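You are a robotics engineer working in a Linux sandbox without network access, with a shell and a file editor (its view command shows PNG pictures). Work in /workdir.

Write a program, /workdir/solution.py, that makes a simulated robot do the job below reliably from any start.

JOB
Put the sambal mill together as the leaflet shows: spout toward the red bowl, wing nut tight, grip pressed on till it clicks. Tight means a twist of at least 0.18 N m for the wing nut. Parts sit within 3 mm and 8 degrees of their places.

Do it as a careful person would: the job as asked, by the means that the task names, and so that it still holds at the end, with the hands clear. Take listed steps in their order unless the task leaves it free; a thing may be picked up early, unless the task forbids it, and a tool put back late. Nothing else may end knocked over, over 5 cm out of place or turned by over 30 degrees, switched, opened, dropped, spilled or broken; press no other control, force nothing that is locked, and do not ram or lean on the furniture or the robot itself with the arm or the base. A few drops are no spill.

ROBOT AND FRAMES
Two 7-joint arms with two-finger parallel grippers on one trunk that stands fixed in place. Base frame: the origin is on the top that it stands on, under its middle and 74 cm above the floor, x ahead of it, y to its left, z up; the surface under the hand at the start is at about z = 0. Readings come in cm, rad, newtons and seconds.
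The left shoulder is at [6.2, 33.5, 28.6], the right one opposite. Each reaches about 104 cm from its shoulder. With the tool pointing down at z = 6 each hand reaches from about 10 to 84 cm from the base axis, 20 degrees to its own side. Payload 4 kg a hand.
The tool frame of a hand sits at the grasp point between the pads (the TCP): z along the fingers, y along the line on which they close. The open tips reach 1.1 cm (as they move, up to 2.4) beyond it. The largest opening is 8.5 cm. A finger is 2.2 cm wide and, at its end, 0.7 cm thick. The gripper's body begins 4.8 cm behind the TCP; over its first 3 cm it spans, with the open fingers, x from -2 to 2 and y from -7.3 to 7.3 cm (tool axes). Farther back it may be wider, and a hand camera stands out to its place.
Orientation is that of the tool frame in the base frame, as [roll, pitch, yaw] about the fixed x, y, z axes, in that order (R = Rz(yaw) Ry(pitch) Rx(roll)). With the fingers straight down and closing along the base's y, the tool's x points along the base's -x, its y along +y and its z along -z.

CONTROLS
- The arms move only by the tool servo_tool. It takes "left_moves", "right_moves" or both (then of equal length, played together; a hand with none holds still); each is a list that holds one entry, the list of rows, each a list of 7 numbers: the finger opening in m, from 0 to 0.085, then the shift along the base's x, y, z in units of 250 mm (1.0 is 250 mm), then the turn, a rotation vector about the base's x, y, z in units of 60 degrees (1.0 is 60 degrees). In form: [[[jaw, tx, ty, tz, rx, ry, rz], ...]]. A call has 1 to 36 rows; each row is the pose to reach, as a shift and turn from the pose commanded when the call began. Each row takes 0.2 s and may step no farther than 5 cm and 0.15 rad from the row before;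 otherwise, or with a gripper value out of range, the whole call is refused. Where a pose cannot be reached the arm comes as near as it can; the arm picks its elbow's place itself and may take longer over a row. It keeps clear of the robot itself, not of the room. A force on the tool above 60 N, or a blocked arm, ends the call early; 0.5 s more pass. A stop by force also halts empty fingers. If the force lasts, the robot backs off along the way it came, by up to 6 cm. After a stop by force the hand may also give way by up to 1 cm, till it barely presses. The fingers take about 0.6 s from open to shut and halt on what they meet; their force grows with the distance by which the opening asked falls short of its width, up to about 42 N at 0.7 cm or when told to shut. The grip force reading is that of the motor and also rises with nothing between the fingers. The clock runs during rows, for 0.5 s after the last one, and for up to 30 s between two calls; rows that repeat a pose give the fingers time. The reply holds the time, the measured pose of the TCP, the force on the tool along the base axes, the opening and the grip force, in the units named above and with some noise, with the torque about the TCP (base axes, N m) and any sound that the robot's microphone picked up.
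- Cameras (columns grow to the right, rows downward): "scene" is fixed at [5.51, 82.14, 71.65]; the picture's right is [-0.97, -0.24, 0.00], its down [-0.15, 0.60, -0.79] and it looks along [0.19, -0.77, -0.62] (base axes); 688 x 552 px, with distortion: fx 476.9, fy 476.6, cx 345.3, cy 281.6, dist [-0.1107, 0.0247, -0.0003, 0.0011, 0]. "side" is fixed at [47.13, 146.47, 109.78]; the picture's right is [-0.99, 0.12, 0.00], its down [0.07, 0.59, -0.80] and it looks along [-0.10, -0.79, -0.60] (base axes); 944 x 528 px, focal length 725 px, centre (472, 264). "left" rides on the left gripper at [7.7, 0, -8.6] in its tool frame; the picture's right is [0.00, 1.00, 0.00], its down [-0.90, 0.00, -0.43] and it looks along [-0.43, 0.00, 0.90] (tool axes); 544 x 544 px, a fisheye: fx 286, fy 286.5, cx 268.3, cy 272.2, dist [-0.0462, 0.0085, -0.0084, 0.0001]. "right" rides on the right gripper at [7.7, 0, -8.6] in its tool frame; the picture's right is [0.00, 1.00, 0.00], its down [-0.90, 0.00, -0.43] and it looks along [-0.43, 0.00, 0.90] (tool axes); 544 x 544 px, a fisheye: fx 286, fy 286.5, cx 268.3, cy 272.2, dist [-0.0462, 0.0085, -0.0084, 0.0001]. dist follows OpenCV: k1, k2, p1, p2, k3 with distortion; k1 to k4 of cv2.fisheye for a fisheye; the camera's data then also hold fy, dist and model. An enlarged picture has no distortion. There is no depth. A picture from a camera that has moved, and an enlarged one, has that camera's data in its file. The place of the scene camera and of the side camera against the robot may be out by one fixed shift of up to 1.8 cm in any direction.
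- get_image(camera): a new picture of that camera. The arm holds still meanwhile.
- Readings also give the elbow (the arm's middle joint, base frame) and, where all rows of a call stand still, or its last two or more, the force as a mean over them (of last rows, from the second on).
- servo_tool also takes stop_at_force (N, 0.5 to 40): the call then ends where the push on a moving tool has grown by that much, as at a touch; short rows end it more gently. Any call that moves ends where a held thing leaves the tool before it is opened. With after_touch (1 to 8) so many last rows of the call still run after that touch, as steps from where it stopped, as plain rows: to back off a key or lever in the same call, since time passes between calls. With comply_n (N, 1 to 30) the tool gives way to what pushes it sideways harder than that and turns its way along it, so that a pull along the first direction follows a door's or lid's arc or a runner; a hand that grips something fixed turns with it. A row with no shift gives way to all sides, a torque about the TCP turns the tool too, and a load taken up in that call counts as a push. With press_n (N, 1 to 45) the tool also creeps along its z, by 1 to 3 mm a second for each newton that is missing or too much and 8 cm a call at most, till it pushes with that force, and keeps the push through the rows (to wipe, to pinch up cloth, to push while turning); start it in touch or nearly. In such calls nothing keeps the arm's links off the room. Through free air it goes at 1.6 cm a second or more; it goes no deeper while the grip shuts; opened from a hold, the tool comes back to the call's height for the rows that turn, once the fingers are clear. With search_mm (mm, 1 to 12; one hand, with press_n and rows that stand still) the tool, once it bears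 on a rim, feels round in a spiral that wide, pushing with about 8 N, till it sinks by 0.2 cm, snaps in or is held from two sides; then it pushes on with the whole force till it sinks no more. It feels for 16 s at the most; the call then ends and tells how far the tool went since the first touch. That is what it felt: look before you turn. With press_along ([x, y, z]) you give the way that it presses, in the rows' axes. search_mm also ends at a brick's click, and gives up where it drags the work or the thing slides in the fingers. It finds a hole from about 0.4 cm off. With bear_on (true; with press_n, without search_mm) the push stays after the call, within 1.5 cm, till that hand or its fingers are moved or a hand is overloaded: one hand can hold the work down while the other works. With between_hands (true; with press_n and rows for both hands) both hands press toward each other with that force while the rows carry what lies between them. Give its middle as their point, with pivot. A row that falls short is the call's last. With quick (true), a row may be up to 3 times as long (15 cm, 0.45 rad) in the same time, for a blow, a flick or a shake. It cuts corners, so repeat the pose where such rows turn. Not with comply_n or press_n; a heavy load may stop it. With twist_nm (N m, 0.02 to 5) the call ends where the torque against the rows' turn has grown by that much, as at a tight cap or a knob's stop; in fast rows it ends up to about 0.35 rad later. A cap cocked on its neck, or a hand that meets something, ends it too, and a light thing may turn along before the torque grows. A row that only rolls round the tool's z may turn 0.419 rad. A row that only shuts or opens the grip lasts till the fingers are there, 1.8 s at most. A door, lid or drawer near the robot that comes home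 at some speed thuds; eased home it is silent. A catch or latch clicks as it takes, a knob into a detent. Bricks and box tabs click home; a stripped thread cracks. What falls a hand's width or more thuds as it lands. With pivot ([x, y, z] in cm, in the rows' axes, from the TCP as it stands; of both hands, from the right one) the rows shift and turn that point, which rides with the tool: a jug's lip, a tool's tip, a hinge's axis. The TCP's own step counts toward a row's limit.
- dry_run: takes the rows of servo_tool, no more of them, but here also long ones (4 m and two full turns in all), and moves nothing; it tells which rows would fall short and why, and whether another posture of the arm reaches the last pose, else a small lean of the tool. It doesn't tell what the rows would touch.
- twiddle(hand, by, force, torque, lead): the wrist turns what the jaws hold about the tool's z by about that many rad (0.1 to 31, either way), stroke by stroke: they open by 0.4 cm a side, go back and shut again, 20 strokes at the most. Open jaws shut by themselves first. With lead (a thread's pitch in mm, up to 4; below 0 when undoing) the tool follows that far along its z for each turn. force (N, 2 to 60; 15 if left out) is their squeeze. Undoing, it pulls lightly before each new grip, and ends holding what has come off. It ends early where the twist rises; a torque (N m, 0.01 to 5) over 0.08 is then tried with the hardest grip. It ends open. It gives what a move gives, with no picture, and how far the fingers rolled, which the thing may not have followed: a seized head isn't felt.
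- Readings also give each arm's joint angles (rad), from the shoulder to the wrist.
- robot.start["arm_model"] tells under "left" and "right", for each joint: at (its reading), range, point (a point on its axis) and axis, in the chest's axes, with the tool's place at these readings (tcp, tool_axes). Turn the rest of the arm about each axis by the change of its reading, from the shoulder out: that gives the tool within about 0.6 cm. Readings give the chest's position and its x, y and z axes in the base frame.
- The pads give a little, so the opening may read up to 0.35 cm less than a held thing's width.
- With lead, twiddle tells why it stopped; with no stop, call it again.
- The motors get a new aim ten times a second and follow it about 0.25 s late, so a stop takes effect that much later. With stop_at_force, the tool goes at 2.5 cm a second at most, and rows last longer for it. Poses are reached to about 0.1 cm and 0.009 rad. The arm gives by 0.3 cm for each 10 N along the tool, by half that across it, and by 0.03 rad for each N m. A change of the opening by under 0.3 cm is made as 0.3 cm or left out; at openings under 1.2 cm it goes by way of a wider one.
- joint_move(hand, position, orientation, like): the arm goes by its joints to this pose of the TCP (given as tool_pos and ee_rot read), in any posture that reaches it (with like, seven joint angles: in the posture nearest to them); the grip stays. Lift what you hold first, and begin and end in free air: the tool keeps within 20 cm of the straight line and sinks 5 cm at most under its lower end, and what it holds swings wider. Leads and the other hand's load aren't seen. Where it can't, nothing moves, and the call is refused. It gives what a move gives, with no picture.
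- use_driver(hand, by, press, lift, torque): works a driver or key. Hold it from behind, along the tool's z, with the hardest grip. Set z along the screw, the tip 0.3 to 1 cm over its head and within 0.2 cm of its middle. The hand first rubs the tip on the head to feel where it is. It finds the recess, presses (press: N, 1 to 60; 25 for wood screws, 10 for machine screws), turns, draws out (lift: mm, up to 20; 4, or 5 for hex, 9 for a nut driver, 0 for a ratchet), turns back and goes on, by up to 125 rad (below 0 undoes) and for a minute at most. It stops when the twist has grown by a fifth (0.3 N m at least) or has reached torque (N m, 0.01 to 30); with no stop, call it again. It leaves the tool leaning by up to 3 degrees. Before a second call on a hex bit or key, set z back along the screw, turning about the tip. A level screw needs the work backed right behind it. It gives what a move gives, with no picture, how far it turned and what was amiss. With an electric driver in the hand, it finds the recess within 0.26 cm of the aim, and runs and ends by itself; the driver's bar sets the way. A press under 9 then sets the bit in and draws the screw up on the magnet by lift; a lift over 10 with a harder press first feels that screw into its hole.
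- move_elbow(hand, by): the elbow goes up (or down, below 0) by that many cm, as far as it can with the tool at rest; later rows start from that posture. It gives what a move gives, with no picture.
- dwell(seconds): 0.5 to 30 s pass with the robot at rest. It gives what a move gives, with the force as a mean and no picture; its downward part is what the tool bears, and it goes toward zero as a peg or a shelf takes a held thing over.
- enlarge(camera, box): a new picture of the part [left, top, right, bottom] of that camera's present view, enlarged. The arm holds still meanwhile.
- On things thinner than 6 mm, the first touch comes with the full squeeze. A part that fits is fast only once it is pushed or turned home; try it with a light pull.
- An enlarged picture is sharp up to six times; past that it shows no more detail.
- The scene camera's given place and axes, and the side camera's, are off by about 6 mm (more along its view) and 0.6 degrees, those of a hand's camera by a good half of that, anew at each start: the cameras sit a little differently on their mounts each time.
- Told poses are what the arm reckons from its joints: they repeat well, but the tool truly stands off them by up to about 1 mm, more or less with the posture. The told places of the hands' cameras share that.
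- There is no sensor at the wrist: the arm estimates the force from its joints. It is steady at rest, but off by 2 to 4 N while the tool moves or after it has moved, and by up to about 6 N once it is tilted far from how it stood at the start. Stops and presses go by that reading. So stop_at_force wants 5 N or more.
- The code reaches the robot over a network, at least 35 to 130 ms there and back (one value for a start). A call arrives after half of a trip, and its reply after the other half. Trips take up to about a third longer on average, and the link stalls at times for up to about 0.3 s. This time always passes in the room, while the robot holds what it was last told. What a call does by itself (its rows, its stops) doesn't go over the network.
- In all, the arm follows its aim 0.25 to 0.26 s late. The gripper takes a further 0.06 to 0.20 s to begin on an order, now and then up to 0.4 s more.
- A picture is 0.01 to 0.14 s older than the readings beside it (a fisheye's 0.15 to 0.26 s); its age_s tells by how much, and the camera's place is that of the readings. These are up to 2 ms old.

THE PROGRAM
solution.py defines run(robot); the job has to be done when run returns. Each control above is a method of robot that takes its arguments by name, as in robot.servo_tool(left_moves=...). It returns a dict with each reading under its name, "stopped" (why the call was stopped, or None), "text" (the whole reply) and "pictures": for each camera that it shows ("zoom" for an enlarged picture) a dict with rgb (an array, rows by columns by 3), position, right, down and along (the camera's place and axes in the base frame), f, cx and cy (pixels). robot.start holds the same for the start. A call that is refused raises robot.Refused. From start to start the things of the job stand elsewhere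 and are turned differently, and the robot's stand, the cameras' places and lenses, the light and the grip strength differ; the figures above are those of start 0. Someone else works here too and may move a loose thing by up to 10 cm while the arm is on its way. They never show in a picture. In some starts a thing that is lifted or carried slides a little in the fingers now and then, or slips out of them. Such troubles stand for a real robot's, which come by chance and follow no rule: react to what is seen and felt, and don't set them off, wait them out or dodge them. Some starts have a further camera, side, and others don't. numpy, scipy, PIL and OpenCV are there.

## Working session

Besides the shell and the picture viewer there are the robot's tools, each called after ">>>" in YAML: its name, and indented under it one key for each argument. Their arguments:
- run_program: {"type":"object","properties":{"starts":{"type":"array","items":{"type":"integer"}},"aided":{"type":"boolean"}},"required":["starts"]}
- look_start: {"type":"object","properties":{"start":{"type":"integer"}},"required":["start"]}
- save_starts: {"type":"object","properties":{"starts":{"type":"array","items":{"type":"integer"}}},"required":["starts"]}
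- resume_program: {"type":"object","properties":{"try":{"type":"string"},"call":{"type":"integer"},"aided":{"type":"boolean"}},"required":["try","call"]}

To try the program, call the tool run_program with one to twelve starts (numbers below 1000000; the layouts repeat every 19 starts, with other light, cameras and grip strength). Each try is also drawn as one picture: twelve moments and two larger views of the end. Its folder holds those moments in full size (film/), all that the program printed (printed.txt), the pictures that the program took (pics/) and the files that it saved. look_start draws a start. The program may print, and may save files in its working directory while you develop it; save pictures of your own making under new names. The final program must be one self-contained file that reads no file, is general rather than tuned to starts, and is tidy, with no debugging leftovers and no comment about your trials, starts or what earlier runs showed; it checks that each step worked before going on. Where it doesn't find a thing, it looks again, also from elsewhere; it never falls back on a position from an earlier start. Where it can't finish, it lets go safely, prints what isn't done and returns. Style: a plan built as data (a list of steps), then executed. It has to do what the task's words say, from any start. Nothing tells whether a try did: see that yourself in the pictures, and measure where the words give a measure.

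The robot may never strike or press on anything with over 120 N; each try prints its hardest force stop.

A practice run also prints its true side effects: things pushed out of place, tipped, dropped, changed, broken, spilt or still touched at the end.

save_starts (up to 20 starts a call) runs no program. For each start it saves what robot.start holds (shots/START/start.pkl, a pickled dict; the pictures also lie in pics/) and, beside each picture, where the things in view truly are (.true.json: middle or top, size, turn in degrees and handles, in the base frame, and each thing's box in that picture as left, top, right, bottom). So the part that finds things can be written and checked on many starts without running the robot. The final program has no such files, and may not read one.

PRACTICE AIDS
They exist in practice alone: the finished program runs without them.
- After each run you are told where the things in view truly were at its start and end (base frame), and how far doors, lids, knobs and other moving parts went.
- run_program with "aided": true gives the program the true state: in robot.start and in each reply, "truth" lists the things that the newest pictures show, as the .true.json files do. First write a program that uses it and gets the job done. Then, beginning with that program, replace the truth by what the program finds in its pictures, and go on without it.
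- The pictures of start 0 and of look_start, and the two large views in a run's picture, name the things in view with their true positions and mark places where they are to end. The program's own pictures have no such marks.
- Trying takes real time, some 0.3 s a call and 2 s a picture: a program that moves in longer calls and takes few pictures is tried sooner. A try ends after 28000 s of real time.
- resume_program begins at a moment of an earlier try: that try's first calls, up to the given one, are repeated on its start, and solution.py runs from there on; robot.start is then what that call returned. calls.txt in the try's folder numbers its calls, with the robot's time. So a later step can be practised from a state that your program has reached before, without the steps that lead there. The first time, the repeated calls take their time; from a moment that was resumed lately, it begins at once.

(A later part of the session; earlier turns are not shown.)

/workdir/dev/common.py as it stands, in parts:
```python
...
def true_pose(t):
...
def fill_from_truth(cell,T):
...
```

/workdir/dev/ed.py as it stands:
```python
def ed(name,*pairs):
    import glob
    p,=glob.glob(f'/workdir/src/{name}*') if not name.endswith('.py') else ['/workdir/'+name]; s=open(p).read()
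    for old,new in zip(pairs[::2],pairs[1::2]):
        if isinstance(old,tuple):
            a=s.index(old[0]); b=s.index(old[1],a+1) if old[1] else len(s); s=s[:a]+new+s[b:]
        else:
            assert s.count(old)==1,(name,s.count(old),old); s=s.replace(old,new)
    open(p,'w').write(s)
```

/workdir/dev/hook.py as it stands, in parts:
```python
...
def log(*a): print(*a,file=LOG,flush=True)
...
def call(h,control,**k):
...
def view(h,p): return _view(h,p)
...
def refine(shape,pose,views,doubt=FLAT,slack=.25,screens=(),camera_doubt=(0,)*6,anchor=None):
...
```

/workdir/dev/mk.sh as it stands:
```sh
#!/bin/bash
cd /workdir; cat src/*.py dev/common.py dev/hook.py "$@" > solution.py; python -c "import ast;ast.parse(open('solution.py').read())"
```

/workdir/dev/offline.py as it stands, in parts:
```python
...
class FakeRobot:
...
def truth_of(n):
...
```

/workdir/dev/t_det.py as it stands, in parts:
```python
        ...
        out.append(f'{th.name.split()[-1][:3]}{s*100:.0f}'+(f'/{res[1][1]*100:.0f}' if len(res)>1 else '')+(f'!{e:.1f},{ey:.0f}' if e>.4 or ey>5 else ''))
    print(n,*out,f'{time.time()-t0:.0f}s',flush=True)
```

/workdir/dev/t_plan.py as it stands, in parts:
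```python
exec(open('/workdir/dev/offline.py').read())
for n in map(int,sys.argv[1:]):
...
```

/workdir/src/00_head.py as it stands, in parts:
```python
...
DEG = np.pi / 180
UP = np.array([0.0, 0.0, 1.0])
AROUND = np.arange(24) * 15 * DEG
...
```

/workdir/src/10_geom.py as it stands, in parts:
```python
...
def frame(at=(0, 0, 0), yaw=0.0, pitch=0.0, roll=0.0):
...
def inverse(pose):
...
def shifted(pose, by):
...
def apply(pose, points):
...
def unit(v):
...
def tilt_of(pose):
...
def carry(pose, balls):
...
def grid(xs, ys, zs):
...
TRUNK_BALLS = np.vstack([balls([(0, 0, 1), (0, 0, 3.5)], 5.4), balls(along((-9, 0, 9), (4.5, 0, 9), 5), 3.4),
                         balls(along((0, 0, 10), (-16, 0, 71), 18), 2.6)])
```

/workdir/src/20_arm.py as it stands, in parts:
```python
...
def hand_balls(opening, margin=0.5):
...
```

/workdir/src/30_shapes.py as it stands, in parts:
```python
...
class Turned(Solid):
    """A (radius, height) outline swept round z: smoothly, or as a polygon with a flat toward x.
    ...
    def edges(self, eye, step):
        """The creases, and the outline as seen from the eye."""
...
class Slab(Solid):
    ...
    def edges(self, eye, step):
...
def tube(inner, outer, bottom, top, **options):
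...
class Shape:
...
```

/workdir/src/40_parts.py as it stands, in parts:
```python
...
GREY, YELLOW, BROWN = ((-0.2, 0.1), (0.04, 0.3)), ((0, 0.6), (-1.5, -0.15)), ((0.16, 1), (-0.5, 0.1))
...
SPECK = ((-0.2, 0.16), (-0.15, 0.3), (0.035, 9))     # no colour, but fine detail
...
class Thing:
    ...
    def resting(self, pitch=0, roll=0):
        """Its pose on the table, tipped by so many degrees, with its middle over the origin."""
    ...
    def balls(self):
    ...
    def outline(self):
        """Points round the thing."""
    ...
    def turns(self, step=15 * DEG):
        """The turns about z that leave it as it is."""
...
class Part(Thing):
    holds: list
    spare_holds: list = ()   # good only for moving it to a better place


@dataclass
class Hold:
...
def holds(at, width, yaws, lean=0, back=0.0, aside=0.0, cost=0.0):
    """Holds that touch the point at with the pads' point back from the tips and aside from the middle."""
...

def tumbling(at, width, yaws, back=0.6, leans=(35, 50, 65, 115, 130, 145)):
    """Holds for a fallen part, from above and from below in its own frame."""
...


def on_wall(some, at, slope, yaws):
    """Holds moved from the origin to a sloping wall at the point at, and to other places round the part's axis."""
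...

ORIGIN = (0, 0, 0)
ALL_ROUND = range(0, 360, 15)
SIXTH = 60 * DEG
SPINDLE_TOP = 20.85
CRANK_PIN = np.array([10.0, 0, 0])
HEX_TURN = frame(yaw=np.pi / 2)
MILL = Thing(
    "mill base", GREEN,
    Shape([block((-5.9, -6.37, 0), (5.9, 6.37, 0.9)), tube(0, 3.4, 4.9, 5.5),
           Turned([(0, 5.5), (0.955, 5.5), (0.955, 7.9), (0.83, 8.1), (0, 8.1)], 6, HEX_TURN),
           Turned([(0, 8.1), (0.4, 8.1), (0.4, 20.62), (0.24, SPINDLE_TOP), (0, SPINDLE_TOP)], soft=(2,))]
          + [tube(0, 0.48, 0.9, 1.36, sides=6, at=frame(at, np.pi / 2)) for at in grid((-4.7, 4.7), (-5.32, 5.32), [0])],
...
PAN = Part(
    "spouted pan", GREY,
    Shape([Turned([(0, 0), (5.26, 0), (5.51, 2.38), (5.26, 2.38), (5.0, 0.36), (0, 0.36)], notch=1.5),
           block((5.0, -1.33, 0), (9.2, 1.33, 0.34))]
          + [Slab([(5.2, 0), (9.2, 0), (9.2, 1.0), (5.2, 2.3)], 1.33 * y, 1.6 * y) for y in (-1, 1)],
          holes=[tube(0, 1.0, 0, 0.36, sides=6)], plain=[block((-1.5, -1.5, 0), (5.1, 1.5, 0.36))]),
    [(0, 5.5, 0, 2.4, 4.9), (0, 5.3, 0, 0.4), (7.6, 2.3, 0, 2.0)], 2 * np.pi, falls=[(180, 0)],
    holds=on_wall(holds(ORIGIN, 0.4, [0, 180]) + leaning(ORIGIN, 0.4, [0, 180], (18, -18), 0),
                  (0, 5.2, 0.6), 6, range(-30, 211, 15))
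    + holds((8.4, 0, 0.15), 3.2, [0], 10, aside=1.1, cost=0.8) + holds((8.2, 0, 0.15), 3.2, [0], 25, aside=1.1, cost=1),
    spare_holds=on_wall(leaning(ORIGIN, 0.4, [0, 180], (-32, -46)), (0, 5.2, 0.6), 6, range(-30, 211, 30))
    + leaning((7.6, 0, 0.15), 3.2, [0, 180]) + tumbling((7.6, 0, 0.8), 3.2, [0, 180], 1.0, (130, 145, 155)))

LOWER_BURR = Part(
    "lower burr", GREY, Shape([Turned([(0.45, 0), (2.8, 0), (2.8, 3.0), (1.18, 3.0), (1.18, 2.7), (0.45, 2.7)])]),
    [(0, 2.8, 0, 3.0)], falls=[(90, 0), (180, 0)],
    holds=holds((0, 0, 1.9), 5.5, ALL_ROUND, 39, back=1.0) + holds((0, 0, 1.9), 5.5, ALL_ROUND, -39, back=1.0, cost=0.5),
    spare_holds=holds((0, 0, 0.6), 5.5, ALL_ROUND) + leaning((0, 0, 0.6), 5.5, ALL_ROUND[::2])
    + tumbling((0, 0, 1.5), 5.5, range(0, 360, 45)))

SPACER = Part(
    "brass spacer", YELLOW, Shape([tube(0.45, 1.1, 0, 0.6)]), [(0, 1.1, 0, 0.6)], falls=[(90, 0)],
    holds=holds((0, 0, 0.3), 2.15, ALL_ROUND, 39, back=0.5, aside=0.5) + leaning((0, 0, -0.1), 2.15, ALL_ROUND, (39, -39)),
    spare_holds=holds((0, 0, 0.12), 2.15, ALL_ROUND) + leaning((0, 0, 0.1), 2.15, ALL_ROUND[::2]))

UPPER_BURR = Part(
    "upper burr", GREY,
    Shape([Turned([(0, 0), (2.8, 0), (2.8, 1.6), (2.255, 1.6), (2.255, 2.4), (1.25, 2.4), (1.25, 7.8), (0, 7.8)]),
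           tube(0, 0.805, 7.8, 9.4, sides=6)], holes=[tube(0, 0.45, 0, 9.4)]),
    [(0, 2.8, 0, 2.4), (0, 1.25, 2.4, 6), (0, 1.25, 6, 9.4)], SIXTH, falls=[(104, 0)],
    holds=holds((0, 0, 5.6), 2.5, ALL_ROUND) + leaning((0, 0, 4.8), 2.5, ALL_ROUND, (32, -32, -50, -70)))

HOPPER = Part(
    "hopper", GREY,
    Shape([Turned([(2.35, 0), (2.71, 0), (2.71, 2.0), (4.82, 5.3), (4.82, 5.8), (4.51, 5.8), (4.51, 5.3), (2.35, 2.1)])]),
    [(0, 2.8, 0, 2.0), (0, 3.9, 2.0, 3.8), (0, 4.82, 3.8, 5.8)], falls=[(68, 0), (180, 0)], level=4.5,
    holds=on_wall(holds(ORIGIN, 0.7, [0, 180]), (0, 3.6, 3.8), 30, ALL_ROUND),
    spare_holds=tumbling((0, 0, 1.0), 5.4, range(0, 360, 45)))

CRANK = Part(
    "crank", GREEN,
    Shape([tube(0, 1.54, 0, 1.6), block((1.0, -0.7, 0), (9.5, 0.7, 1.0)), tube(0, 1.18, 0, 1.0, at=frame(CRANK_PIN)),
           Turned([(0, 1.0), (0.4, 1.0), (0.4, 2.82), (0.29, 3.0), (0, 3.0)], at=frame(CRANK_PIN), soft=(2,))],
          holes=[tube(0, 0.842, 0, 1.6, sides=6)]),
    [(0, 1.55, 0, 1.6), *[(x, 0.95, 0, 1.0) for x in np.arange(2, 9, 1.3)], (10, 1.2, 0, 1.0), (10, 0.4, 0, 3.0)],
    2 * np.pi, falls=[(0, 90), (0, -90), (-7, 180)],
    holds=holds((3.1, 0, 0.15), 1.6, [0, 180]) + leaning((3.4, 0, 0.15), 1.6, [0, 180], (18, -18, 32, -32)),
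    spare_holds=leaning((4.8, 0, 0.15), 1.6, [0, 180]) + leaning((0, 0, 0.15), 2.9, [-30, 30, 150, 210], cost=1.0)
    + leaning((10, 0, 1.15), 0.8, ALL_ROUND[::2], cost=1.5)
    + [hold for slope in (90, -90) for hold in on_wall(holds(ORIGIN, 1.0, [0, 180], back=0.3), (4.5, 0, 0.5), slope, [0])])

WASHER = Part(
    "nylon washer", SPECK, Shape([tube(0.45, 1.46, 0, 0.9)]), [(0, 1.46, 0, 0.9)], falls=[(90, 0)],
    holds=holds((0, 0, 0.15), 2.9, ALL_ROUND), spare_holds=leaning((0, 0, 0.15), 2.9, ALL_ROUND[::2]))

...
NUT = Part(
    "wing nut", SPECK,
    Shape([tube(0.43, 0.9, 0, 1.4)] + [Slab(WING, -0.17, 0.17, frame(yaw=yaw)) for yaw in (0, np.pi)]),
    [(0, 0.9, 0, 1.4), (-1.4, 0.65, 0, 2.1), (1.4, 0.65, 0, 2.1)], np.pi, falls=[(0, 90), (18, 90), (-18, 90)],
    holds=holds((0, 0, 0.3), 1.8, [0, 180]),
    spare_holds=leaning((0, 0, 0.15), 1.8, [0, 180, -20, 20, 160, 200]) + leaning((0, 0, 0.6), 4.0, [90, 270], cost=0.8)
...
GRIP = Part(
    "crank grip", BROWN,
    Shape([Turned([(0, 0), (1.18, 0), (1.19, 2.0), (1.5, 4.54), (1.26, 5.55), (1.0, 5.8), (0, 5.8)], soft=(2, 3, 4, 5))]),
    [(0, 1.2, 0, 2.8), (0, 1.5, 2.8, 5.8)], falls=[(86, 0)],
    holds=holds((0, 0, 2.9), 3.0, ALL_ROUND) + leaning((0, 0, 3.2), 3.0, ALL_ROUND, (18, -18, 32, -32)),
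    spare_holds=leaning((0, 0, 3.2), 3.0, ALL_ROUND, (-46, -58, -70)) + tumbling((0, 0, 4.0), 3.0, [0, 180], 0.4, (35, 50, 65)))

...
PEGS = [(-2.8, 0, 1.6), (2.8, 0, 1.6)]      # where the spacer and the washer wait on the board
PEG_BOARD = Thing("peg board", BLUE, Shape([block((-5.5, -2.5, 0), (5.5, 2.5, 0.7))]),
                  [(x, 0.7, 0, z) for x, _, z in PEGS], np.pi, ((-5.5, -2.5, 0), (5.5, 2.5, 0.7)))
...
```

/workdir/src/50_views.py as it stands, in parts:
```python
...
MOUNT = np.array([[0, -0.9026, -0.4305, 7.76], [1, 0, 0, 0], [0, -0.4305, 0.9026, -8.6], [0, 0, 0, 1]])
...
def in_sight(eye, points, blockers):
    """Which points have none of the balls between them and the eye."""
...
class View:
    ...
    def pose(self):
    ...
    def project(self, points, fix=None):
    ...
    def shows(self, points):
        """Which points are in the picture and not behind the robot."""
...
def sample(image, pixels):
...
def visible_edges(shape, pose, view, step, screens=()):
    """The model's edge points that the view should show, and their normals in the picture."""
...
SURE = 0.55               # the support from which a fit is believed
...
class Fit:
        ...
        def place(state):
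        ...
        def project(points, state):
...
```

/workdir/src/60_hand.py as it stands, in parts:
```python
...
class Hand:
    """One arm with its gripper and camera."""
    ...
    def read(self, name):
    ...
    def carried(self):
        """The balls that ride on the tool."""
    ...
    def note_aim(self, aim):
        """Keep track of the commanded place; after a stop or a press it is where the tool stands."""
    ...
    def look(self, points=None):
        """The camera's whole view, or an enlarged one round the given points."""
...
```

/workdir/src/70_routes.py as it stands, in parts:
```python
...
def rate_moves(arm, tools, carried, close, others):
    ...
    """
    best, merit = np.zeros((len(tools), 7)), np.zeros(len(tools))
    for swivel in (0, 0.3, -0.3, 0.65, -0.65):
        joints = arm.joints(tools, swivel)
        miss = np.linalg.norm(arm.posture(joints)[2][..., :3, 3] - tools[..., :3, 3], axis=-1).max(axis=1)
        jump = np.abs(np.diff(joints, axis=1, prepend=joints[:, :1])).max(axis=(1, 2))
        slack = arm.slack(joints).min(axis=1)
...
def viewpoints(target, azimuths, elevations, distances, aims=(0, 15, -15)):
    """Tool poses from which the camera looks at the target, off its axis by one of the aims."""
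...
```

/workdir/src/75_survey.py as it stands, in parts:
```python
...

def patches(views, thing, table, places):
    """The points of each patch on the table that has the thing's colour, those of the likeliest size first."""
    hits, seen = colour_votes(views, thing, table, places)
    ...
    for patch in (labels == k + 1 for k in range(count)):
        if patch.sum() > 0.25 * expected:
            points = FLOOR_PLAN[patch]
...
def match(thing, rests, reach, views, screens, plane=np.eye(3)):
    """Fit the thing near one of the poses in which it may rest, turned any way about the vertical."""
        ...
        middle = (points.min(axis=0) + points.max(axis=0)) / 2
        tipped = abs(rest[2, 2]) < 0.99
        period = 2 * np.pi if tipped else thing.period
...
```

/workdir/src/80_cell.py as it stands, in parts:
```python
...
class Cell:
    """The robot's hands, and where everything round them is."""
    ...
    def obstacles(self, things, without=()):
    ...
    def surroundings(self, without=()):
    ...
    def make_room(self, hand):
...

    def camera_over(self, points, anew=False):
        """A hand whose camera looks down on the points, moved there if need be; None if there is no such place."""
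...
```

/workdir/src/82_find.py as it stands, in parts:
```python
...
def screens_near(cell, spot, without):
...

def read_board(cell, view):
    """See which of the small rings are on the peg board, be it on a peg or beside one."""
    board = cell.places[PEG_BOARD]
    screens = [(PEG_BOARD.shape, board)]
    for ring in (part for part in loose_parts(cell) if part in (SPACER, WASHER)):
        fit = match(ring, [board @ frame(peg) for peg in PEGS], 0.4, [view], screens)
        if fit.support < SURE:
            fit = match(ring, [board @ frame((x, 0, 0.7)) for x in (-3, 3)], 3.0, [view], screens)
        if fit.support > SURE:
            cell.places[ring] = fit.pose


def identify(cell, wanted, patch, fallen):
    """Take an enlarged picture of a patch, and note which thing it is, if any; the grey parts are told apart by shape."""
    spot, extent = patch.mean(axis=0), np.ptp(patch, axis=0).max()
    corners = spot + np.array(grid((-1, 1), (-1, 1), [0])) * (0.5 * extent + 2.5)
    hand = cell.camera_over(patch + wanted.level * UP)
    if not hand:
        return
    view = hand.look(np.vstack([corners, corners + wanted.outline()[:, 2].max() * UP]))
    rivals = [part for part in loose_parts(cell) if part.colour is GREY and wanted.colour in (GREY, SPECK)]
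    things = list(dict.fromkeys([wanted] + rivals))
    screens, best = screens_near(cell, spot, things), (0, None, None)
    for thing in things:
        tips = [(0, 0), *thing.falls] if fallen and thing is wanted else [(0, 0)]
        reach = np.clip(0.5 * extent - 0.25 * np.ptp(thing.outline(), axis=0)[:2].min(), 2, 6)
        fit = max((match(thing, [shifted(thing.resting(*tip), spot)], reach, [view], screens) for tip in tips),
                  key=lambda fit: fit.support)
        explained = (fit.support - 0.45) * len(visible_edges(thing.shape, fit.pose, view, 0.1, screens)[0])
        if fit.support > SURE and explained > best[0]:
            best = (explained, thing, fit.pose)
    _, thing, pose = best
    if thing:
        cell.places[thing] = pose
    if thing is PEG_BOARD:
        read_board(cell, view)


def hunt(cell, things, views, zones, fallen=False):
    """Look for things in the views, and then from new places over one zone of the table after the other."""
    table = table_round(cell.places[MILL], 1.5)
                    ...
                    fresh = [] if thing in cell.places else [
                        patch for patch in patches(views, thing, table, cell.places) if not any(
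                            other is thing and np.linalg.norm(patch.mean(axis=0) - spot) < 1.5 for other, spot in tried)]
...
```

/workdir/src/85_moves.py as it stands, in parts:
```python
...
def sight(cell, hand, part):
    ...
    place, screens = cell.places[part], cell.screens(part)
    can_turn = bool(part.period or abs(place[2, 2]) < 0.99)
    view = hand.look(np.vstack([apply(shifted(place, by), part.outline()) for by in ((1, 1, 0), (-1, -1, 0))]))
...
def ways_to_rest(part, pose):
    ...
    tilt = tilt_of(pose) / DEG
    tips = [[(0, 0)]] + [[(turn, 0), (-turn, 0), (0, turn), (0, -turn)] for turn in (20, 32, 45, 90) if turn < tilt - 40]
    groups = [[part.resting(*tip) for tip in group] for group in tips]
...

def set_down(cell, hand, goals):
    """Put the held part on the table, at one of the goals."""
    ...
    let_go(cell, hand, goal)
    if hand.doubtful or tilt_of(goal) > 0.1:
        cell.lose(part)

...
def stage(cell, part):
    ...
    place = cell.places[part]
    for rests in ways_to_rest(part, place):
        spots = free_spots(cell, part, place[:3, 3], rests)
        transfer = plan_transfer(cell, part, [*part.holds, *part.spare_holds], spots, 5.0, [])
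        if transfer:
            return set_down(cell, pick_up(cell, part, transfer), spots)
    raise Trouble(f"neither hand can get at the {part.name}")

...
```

```bash
cd /workdir; python - <<'EOF'
exec(open('/workdir/dev/ed.py').read())
ed('40',
'''    spare_holds: list = ()   # good only for moving it to a better place
''','''    spare_holds: list = ()   # good only for moving it to a better place
    pinches: list = ()       # (point, closing direction, width) by which to take it when it has fallen over
''',
('def tumbling','def on_wall'),
'''def level_holds(part, place):
    """Holds that close level on a fallen part, above the table and clear of the rest of it."""
    found = []
    for at, across, width in part.pinches:
        (x, y, z), across = apply(place, at), place[:3, :3] @ across
        if abs(across[2]) < 0.35:
            where = ((x, y, max(z - 0.8, 0.15)), width * np.hypot(*across[:2]),
                     np.arctan2(across[1], across[0]) / DEG + np.array([90, 270]))
            found += holds(*where, cost=0.5) + leaning(*where, np.outer((18, 32, 46, 58, 68), (1, -1)).flat)

    def clear(hold):
        fingers = carry(hold.tool, hand_balls(hold.width))
        return all(np.all(obstacle(fingers[:, :3]) > fingers[:, 3] - 0.4) for obstacle in part.obstacles(place))

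    return [Hold(inverse(place) @ hold.tool, hold.width, hold.cost) for hold in found if clear(hold)]


''',
'''ALL_ROUND = range(0, 360, 15)
''','''ALL_ROUND = range(0, 360, 15)
ACROSS = np.array([0.0, 1.0, 0.0])
DIAMETERS = [frame(yaw=yaw)[:3, 1] for yaw in AROUND[:12:3]]
''',
"2 * np.pi, falls=[(180, 0)],\n    holds=on_wall","2 * np.pi,\n    holds=on_wall",
"    + leaning((7.6, 0, 0.15), 3.2, [0, 180]) + tumbling((7.6, 0, 0.8), 3.2, [0, 180], 1.0, (130, 145, 155)))","    + leaning((7.6, 0, 0.15), 3.2, [0, 180]))",
'''    "lower burr", GREY, Shape([Turned([(0.45, 0), (2.8, 0), (2.8, 3.0), (1.18, 3.0), (1.18, 2.7), (0.45, 2.7)])]),
''','''    "lower burr", GREY,
    Shape([Turned([(0, 0), (2.8, 0), (2.8, 3.0), (1.18, 3.0), (1.18, 2.7), (0, 2.7)])],
          holes=[tube(0, 1.0, 0, 2.3, sides=6), tube(0, 0.45, 2.3, 2.7)]),
''',
'''ALL_ROUND[::2])
    + tumbling((0, 0, 1.5), 5.5, range(0, 360, 45)))''','''ALL_ROUND[::2]),
    pinches=[((0, 0, 1.5), across, 5.5) for across in DIAMETERS])''',
"leaning((0, 0, 0.1), 2.15, ALL_ROUND[::2]))","leaning((0, 0, 0.1), 2.15, ALL_ROUND[::2]),\n    pinches=[((0, 0, 0.3), ACROSS, 2.15)])",
"(32, -32, -50, -70)))","(32, -32, -50, -70)),\n    pinches=[((0, 0, 4.6), ACROSS, 2.5)])",
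"[(0, 2.8, 0, 2.0), (0, 3.9, 2.0, 3.8), (0, 4.82, 3.8, 5.8)], falls=[(68, 0), (180, 0)], level=4.5,",
"[(0, 2.75, 0, 2.3), (0, 3.3, 2.3, 3.1), (0, 3.9, 3.1, 4.0), (0, 4.82, 4.0, 5.8)], falls=[(68, 0), (180, 0)], level=4.5,",
"spare_holds=tumbling((0, 0, 1.0), 5.4, range(0, 360, 45)))","pinches=[((0, 0, 1.0), across, 5.4) for across in DIAMETERS])",
"falls=[(0, 90), (0, -90), (-7, 180)],","falls=[(0, 90), (0, -90)],",
'''cost=1.5)
    + [hold for slope in (90, -90) for hold in on_wall(holds(ORIGIN, 1.0, [0, 180], back=0.3), (4.5, 0, 0.5), slope, [0])])''','''cost=1.5),
    pinches=[((4.5, 0, 0.5), UP, 1.0)])''',
"spare_holds=leaning((0, 0, 0.15), 2.9, ALL_ROUND[::2]))","spare_holds=leaning((0, 0, 0.15), 2.9, ALL_ROUND[::2]),\n    pinches=[((0, 0, 0.45), ACROSS, 2.9)])",
"falls=[(0, 90), (18, 90), (-18, 90)],","falls=[(18, 90), (-18, 90)],",
'''cost=0.8)
    + tumbling((0, 0, 1.77), 4.0, [90, 270], 0.4, (35, 50, 65)))''','''cost=0.8),
    pinches=[((0, 0, 1.7), (1, 0, 0), 4.0)])''',
"(-46, -58, -70)) + tumbling((0, 0, 4.0), 3.0, [0, 180], 0.4, (35, 50, 65)))","(-46, -58, -70)), pinches=[((0, 0, 4.0), ACROSS, 3.0)])",
)
ed('70','''    best, merit = np.zeros((len(tools), 7)), np.zeros(len(tools))
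    for swivel in (0, 0.3, -0.3, 0.65, -0.65):
''','''    best, merit = np.zeros((len(tools), 7)), np.zeros(len(tools))
    if np.all((tools[..., 2, :3] @ carried[:, :3].T + tools[..., 2, 3:] - carried[:, 3]).min(axis=(1, 2)) < 0):
        return best, merit
    for swivel in (0, 0.3, -0.3, 0.65, -0.65):
''')
ed('75',"tipped = abs(rest[2, 2]) < 0.99","tipped = rest[2, 2] < 0.99")
ed('85',"can_turn = bool(part.period or abs(place[2, 2]) < 0.99)","can_turn = bool(part.period or place[2, 2] < 0.99)",
('    tips = [[(0, 0)]]','def set_down'),
'''    tips = [[(0, 0)]] + [[(turn, 0), (-turn, 0), (0, turn), (0, -turn)] for turn in (20, 32, 45) if turn < tilt - 40]
    groups = [[shifted(part.resting(*tip), gap * UP) for tip in group] for group in tips for gap in (0, 0.9)]
    sideways = [(way * pitch, roll) for pitch, roll in part.falls for way in (1, -1) if pitch < 180]
    return groups + [[part.resting(*tip) for tip in group] for group in (sideways, part.falls) if tilt > 45]


''',
"    if hand.doubtful or tilt_of(goal) > 0.1:\n","    if hand.doubtful or tilt_of(goal) > 0.1 or goal[2, 3] > 0.1:\n",
'''    for rests in ways_to_rest(part, place):
        spots = free_spots(cell, part, place[:3, 3], rests)
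        transfer = plan_transfer(cell, part, [*part.holds, *part.spare_holds], spots, 5.0, [])
        if transfer:
            return set_down(cell, pick_up(cell, part, transfer), spots)
''','''    fallen = tilt_of(place) > 45 * DEG
    choices = level_holds(part, place) if fallen else [*part.holds, *part.spare_holds]
    for rests in ways_to_rest(part, place):
        spots = free_spots(cell, part, place[:3, 3], rests)
        transfer = plan_transfer(cell, part, choices, spots, 5.0, [])
        if transfer:
            hand = pick_up(cell, part, transfer)
            hand.doubtful = fallen
            return set_down(cell, hand, spots)
''')
ed('82',('def read_board','def hunt'),
'''def read_board(cell, view):
    """See which of the small rings are on the peg board, be it on a peg or beside one; a bare peg is as blue as the board."""
    board = cell.places[PEG_BOARD]
    screens = [(PEG_BOARD.shape, board)]

    def blueness(points):
        red, _, blue = np.median(sample(view.rgb, view.project(points)), axis=0) + 6
        return np.log(blue / red)

    bare = blueness(apply(board, grid((-0.6, 0, 0.6), (-1.5, 0, 1.5), [0.7])))
    for ring in (part for part in loose_parts(cell) if part in (SPACER, WASHER)):
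        for rests, reach in ((PEGS, 0.4), ([(-3, 0, 0.7), (3, 0, 0.7)], 3.0)):
            fit = match(ring, [board @ frame(rest) for rest in rests], reach, [view], screens)
            if fit.support > SURE and blueness(apply(fit.pose, ring.outline()[8:] * (0.7, 0.7, 1))) < bare - 0.2:
                cell.places[ring] = fit.pose
                break


def look_aslant(cell, points):
    """An enlarged picture of the points from low down and near by, or None if no camera can get there."""
    target = points.mean(axis=0)
    tools = viewpoints(target, AROUND, (38, 50), (26, 34), [0])
    for hand in cell.free_hands(target):
        try:
            cell.make_room(hand)
            cell.take_view(hand, tools, 8 * cell.shares_seen(points, tools, hand.fixed_blockers) + (tools @ MOUNT)[:, 2, 2])
            return hand.look(points)
        except NoWay:
            continue
    return None


def fit_again(thing, pose, views, screens):
    """Fit a thing that may have fallen to several views; it may also lean on something."""
    fit = match(thing, [pose], 1.5, views, screens)
    leaning = refine(thing.shape, fit.pose, views, (0.4, 0.4, 0.4, 0.1, 0.1, 0.1), 1.0, screens)
    return leaning if leaning.support > fit.support + 0.12 else fit


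def identify(cell, wanted, patch, fallen):
    """Take an enlarged picture of a patch, and note which thing it is, if any; the grey parts are told apart by shape.

    What may have fallen over has to be borne out by a second picture.
    """
    spot, extent = patch.mean(axis=0), np.ptp(patch, axis=0).max()
    corners = spot + np.array(grid((-1, 1), (-1, 1), [0])) * (0.5 * extent + 2.5)
    hand = cell.camera_over(patch + wanted.level * UP)
    if not hand:
        return
    views = [hand.look(np.vstack([corners, corners + wanted.outline()[:, 2].max() * UP]))]
    rivals = [part for part in loose_parts(cell) if part.colour is GREY and wanted.colour in (GREY, SPECK)]
    things = list(dict.fromkeys([wanted] + rivals))
    screens, found = screens_near(cell, spot, things), []
    for thing in things:
        reach = np.clip(0.5 * extent - 0.25 * np.ptp(thing.outline(), axis=0)[:2].min(), 2, 6)
        for tip in [(0, 0), *thing.falls] if fallen and thing is wanted else [(0, 0)]:
            fit = match(thing, [shifted(thing.resting(*tip), spot)], reach, views, screens)
            if fit.support > 0.42 and views[0].shows(apply(fit.pose, thing.outline())).mean() > 0.6:
                found.append((thing, fit))
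    if fallen and found:
        views += filter(None, [look_aslant(cell, np.vstack([apply(fit.pose, thing.outline() * 1.2) for thing, fit in found]))])
        found = [(thing, fit_again(thing, fit.pose, views, screens)) for thing, fit in found]

    def explained(one):
        thing, fit = one
        return (fit.support - 0.45) * sum(len(visible_edges(thing.shape, fit.pose, view, 0.1, screens)[0]) for view in views)

    thing, fit = max((one for one in found if one[1].support > SURE), key=explained, default=(None, None))
    if thing:
        cell.places[thing] = fit.pose
    if thing is PEG_BOARD:
        read_board(cell, views[0])


''',
"patch for patch in patches(views, thing, table, cell.places) if not any(","patch for patch in patches(views, thing, table, zone, cell.places) if not any(")
ed('75',"def patches(views, thing, table, places):\n    \"\"\"The points of each patch on the table that has","def patches(views, thing, table, zone, places):\n    \"\"\"The points of each patch in a zone of the table that has",
"if patch.sum() > 0.25 * expected:","if patch.sum() > 0.25 * expected and np.any(patch & zone):")
ed('80',('    def camera_over',None),
'''    def free_hands(self, target):
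        return sorted((hand for hand in self.hands if not hand.part), key=lambda hand: np.linalg.norm(hand.arm.shoulder - target))

    def shares_seen(self, points, tools, blockers):
        """For each tool pose, the share of the points that its camera would show."""
        blockers = np.vstack([blockers] + [carry(place, thing.balls()) for thing, place in self.places.items()
                                           if thing.bulk and np.linalg.norm(place[:2, 3] - points.mean(axis=0)[:2]) > 5])
        cameras = tools @ MOUNT
        rays = unit(points - cameras[:, None, :3, 3]) @ cameras[:, :3, :3]
        clear = [in_sight(camera[:3, 3], points, blockers) for camera in cameras]
        return np.mean((rays[..., 2] > 0.7) & (rays[..., 1] < 0.15) & clear, axis=1)

    def camera_over(self, points, anew=False):
        """A hand whose camera looks down on the points, moved there if need be; None if there is no such place."""
        points, target = points[::1 + len(points) // 150], points.mean(axis=0)
        for hand in [] if anew else self.free_hands(target):
            ray = (hand.pose @ MOUNT)[:3, 3] - target
            if np.linalg.norm(ray) < min(55, 1.35 * ray[2]) and self.shares_seen(points, hand.pose[None], hand.blockers) > 0.97:
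                return hand
        return self.aim_camera(points, viewpoints(target, AROUND[::2], (85, 65, 50), (40, 50), [0]), 1)

    def aim_camera(self, points, tools, steepness):
        """Take a free hand to the tool pose that shows the points best; give that hand, or None."""
        for hand in self.free_hands(points.mean(axis=0)):
            try:
                self.make_room(hand)
                seen = self.shares_seen(points, tools, np.vstack([hand.blockers[:-len(TRUNK_BALLS) - 9], TRUNK_BALLS]))
                self.take_view(hand, tools, 8 * seen - steepness * (tools @ MOUNT)[:, 2, 2])
                return hand
            except NoWay:
                continue
        return None


''')
ed('82',('def look_aslant','def fit_again'),'',
'''        views += filter(None, [look_aslant(cell, np.vstack([apply(fit.pose, thing.outline() * 1.2) for thing, fit in found]))])
''','''        points = np.vstack([apply(fit.pose, thing.outline() * 1.2) for thing, fit in found])
        hand = cell.aim_camera(points, viewpoints(points.mean(axis=0), AROUND, (38, 50), (26, 34), [0]), -1)
        views += [hand.look(points)] if hand else []
''',
'''    leaning = refine(thing.shape, fit.pose, views, (0.4, 0.4, 0.4, 0.1, 0.1, 0.1), 1.0, screens)
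    return leaning if leaning.support > fit.support + 0.12 else fit''','''    propped = refine(thing.shape, fit.pose, views, (0.4, 0.4, 0.4, 0.1, 0.1, 0.1), 1.0, screens)
    return propped if propped.support > fit.support + 0.12 else fit''')
EOF
cat > dev/t_fall.py <<'EOF'
exec(open('/workdir/dev/offline.py').read())
rng=np.random.default_rng(int(sys.argv[1]))
seats=[s.seat for s in PLAN if s.action in (slide_on,start_nut)]
for n in map(int,sys.argv[1:]):
    cell=Cell(FakeRobot(n)); fill_from_truth(cell,truth_of(n))
    for s in seats:
        p=s.part; post=cell.places[s.post]
        goals=np.array([cell.places[s.base]@s.place@frame((0,0,s.drop),yaw=a) for a in (AROUND if s.swing else p.turns())]); rise=post[2,3]+s.top+3-goals[0][2,3]
        home=cell.places[p][:3,3]; res=[]
        for tip in list(p.falls)+[(0,0)]*(p in(SPACER,WASHER)):
            t0=time.time()
            while True:
                at=(home+rng.normal(0,10,3))*(1,1,0); cell.places[p]=frame(at,rng.uniform(0,7))@p.resting(*tip); pts=apply(cell.places[p],p.outline())
                if min(o(pts).min() for o in cell.surroundings([p])+[h.arm.column for h in cell.hands])>.5 and apply(inverse(cell.places[MILL]),at)[0]>-33: break
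            out=[f'{tip}@{at[0]:.0f},{at[1]:.0f}']
            for _ in range(5):
                tr=plan_transfer(cell,p,p.holds,goals,rise,list(cell.mounted),s.swing)
                if tr: out.append('MILL'); break
                pl=cell.places[p]; ch=level_holds(p,pl) if tilt_of(pl)>.8 else [*p.holds,*p.spare_holds]
                for rests in ways_to_rest(p,pl):
                    spots=free_spots(cell,p,pl[:3,3],rests); tr=plan_transfer(cell,p,ch,spots,5.,[])
                    if tr: break
                if not tr: out.append('STUCK'); break
                g=spots[rate_puts(cell,tr.hand,p,tr.hold,spots,5.,[])[1].argmax()]; tl=tilt_of(g)/DEG
                gap=apply(g,np.vstack([so.edges(99*UP,1.)[:,0] for so in p.shape.solids]))[:,2].min()
                out.append(f'{tl:.0f}{"+"*bool(gap>.3)}({np.arccos(np.clip(-(pl@tr.hold.tool)[2,2],-1,1))/DEG:.0f}>{np.arccos(np.clip(-(g@tr.hold.tool)[2,2],-1,1))/DEG:.0f})')
                cell.places[p]=frame(g[:3,3]*(1,1,0),rng.uniform(0,7))@p.resting(*(min(p.falls,key=lambda t:abs(tilt_of(p.resting(*t))/DEG-tl)) if tl>(38 if p is HOPPER else 50) else (0,0)))
            res.append(' '.join(out)+f' {time.time()-t0:.0f}s')
        if res: print(n,p.name,'|',' | '.join(res),flush=True)
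        cell.places[p]=goals[0]; cell.mounted.append(p)
EOF
(python dev/t_fall.py 0 7 13 > /tmp/f1.txt 2>&1 & python dev/t_fall.py 3 9 16 > /tmp/f2.txt 2>&1; wait); cat /tmp/f1.txt /tmp/f2.txt
```

```text
0 lower burr | (90, 0)@44,16 20+(18>52) MILL 8s | (180, 0)@46,30 90(32>58) 0(32>58) MILL 8s
0 brass spacer | (90, 0)@11,-8 45+(0>45) MILL 4s | (0, 0)@17,11 MILL 1s
0 upper burr | (104, 0)@30,-17 MILL 1s
0 hopper | (68, 0)@19,-24 MILL 0s | (180, 0)@8,-14 180(0>0) 68(46>66) MILL 13s
0 crank | (0, 90)@29,-26 32(46>68) MILL 5s | (0, -90)@35,-34 32+(32>63) MILL 3s
0 nylon washer | (90, 0)@28,-30 0+(46>44) MILL 1s | (0, 0)@15,11 MILL 0s
0 wing nut | (18, 90)@27,46 0(46>44) MILL 1s | (-18, 90)@14,34 STUCK 2s
0 crank grip | (86, 0)@23,27 MILL 1s
7 lower burr | (90, 0)@7,64 MILL 0s | (180, 0)@13,59 90(32>58) MILL 5s
7 brass spacer | (90, 0)@13,18 32+(0>58) MILL 4s | (0, 0)@2,13 MILL 1s
7 upper burr | (104, 0)@6,14 MILL 1s
7 hopper | (68, 0)@35,1 MILL 0s | (180, 0)@31,-2 68(46>66) MILL 6s
7 crank | (0, 90)@31,-9 32(46>68) MILL 5s | (0, -90)@21,-5 32(46>68) MILL 5s
7 nylon washer | (90, 0)@21,-4 20+(18>52) MILL 2s | (0, 0)@13,-1 MILL 0s
7 wing nut | (18, 90)@38,54 20+(18>53) MILL 4s | (-18, 90)@32,49 20(32>39) MILL 1s
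7 crank grip | (86, 0)@19,42 MILL 1s
13 lower burr | (90, 0)@17,16 MILL 0s | (180, 0)@12,14 180(0>0) 90(32>58) 0(46>44) MILL 18s
13 brass spacer | (90, 0)@4,-8 0+(46>44) MILL 2s | (0, 0)@10,-0 MILL 1s
13 upper burr | (104, 0)@25,-20 20(18>66) MILL 3s
13 hopper | (68, 0)@31,-32 MILL 0s | (180, 0)@67,-35 180(18>18) 68(58>54) 20(0>48) MILL 15s
13 crank | (0, 90)@43,-13 32(32>74) MILL 3s | (0, -90)@22,-29 32(32>74) MILL 4s
13 nylon washer | (90, 0)@31,-22 20+(18>52) MILL 3s | (0, 0)@6,-17 MILL 0s
13 wing nut | (18, 90)@14,50 0(32>58) MILL 1s | (-18, 90)@15,65 0(32>58) MILL 1s
13 crank grip | (86, 0)@7,8 20(18>48) MILL 8s
3 lower burr | (90, 0)@20,43 STUCK 3s | (180, 0)@34,7 90(32>58) 20+(0>70) MILL 12s
3 brass spacer | (90, 0)@9,-16 45+(18>63) MILL 5s | (0, 0)@-6,-14 MILL 1s
3 upper burr | (104, 0)@-5,-19 20(0>84) MILL 2s
3 hopper | (68, 0)@14,-22 MILL 0s | (180, 0)@32,-20 180(0>0) 68(46>66) MILL 14s
3 crank | (0, 90)@25,-34 32(46>68) MILL 7s | (0, -90)@13,-46 32(46>68) MILL 3s
3 nylon washer | (90, 0)@-8,-13 0+(46>44) MILL 2s | (0, 0)@-4,-24 MILL 0s
3 wing nut | (18, 90)@-3,-8 90(18>18) 45(0>48) MILL 11s | (-18, 90)@7,12 20(32>39) MILL 7s
3 crank grip | (86, 0)@6,22 45(32>73) MILL 5s
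9 lower burr | (90, 0)@30,22 20+(18>52) MILL 6s | (180, 0)@27,48 90(46>44) 32(0>58) MILL 7s
9 brass spacer | (90, 0)@10,28 STUCK 2s | (0, 0)@27,14 0(0>0) 0(0>0) MILL 7s
9 upper burr | (104, 0)@17,46 45(18>77) MILL 4s
9 hopper | (68, 0)@20,-7 MILL 0s | (180, 0)@24,-7 68(46>66) MILL 8s
9 crank | (0, 90)@-3,24 32(46>68) MILL 3s | (0, -90)@6,23 32(46>68) MILL 3s
9 nylon washer | (90, 0)@8,18 45(0>45) MILL 6s | (0, 0)@1,21 MILL 0s
9 wing nut | (18, 90)@9,73 45(18>65) MILL 3s | (-18, 90)@-5,48 0(46>44) MILL 1s
9 crank grip | (86, 0)@9,62 0(32>54) MILL 1s
16 lower burr | (90, 0)@-8,-25 45(0>45) MILL 5s | (180, 0)@9,-17 90(32>58) MILL 9s
16 brass spacer | (90, 0)@7,-12 20+(18>52) MILL 3s | (0, 0)@10,-11 MILL 1s
16 upper burr | (104, 0)@28,-29 20(0>84) MILL 3s
16 hopper | (68, 0)@25,-30 20(0>48) MILL 3s | (180, 0)@30,-39 180(18>18) 68(46>66) MILL 14s
16 crank | (0, 90)@0,-47 32(46>68) MILL 4s | (0, -90)@1,-61 32(32>74) MILL 3s
16 nylon washer | (90, 0)@22,-29 32(18>40) MILL 4s | (0, 0)@18,-29 MILL 0s
16 wing nut | (18, 90)@27,25 20(18>53) MILL 3s | (-18, 90)@22,28 20+(0>71) MILL 3s
16 crank grip | (86, 0)@16,23 0(18>68) MILL 3s
```

```bash
cd /workdir; cat > dev/x_drop.py <<'EOF'
# dev: drop parts and recover them
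def truth_now(c,part):
    t=DEV['T'].get(part.name); return t and (t['tilt'],t['foot_top_z'][0],np.round(t['centre'][:2]).tolist())
def spacer_test(c):
    part=SPACER; spots=free_spots(c,part,c.places[part][:3,3],[part.resting()])
    set_down(c,pick_up(c,part,plan_transfer(c,part,holds((0,0,.12),2.15,ALL_ROUND),spots,5.,[])),spots)
    for off,z in [(.1,.05),(-.1,.05),(-.3,.05),(.3,.05),(.1,.15),(-.1,.15),(-.3,.15),(0,.0)]:
      for lean in (39,):
        try:
            recover(c); find(c,part); place=c.places[part]
            hs=[h for yaw in ALL_ROUND for h in holds(apply(frame((0,0,z),yaw*DEG),(off,0,0)),2.15,[yaw],lean,aside=1.1)]
            h=grasp(c,part,plan_transfer(c,part,hs,place[None],5.,[])); w=h.width; f=h.read('wrist_force')[2]; lift(c,h)
            v=h.look(apply(h.load,part.outline()*1.5)); t=DEV['T'][part.name]
            print('spacer',off,z,'w',w,h.width,'Fz',f,'err',np.round(np.array(t['centre'])-apply(h.load,.3*UP),2),'tilt',t['tilt'])
            lower(h,.4,1.); lower(h,0.,.1); let_go(c,h,place)
        except Trouble as e: print('spacer',off,z,'T',e)
def drop_test(c,_):
    key=int(c.places[MILL][0,3]*100); rng=np.random.default_rng(key)
    if SPACER_TEST(c): return spacer_test(c)
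    for part in [NUT,GRIP,CRANK,UPPER_BURR,LOWER_BURR,HOPPER]:
        seat={s.seat.part:s.seat for s in FULL[1:]}[part]
        if seat.base is not MILL: seat=Seat(part,frame(17*UP))
        try:
            recover(c); find(c,part); place=c.places[part]
            spots=free_spots(c,part,place[:3,3]*.6+c.places[MILL][:3,3]*.4,[part.resting()]); spots=spots[apply(inverse(c.places[MILL]),spots[:,:3,3])[:,0]>-22]
            tr=plan_transfer(c,part,part.holds,shifted(spots,8*UP),5.,[]) or plan_transfer(c,part,part.spare_holds,shifted(spots,8*UP),5.,[])
            if not tr: print(part.name,'no plan'); continue
            h=pick_up(c,part,tr); hover(c,h,shifted(spots,8*UP),5.,[])
            step=np.r_[rng.normal(0,.6,2),.3,rng.normal(0,.05,3)]; jaw=h.jaw/100
            rows=[[jaw if k<2 else (h.span+.6)/100,*map(float,np.r_[step[:3]/25,step[3:]/(60*DEG)]*k)] for k in range(1,5)]
            h.call('servo_tool',**{h.side+'_moves':[rows]}); h.note_aim(None); h.call('dwell',seconds=3); h.sounds.clear()
        except Trouble as e: print(part.name,'T0',e); continue
        c.robot.get_image(camera='scene'); print('*',part.name,'fell',truth_now(c,part)); log('** FELL',part.name,truth_now(c,part))
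        for k in range(4):
            try:
                recover(c); h,goal=present(c,seat); h.look(); t=DEV['T'][part.name]
                print('  presented',k,'tilt',t['tilt'],'off',np.round(true_pose(t)[:2,3]-c.places[MILL][:2,3],2)); break
            except Trouble as e: print('  T',e); log('  TROUBLE',e); c.failed+=[(h,h.joints) for h in c.hands]
        c.failed.clear()
        try:
            recover(c)
            for h in c.hands:
                if h.part: put_aside(c,h)
        except Trouble as e: print('  T2',e)
FULL=list(PLAN)
PLAN[1:]=[Step('drop',drop_test)]
_set_down=set_down
def set_down(c,h,goals):
    p=h.part; _set_down(c,h,goals); g=c.places.get(p,c.last_seen.get(p)); h.call('dwell',seconds=1); h.look(); log('** SET',p.name,round(tilt_of(g)/DEG),g[:3,3],truth_now(c,p))
    if h.doubtful: print('  set',round(tilt_of(g)/DEG),'->',truth_now(c,p)[0])
SPACER_TEST=lambda c: np.linalg.norm(c.places[PAN][:2,3]-(26.3,28))<3 and abs(c.places[MILL][0,3]-29)<1
_call2=Hand.call
import builtins
def print(*a,**k):
    if not (a and str(a[0]).startswith('[') and 'thud' in ' '.join(map(str,a))): builtins.print(*a,**k)
EOF
python - <<'EOF'
exec(open('/workdir/dev/ed.py').read())
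ed('40',"leaning((0, 0, -0.1), 2.15, ALL_ROUND, (39, -39)),","leaning((0, 0, -0.2), 2.15, ALL_ROUND, (39, -39)),")
EOF
bash dev/mk.sh dev/x_drop.py dev/h_log.py
```

```text
(no output)
```

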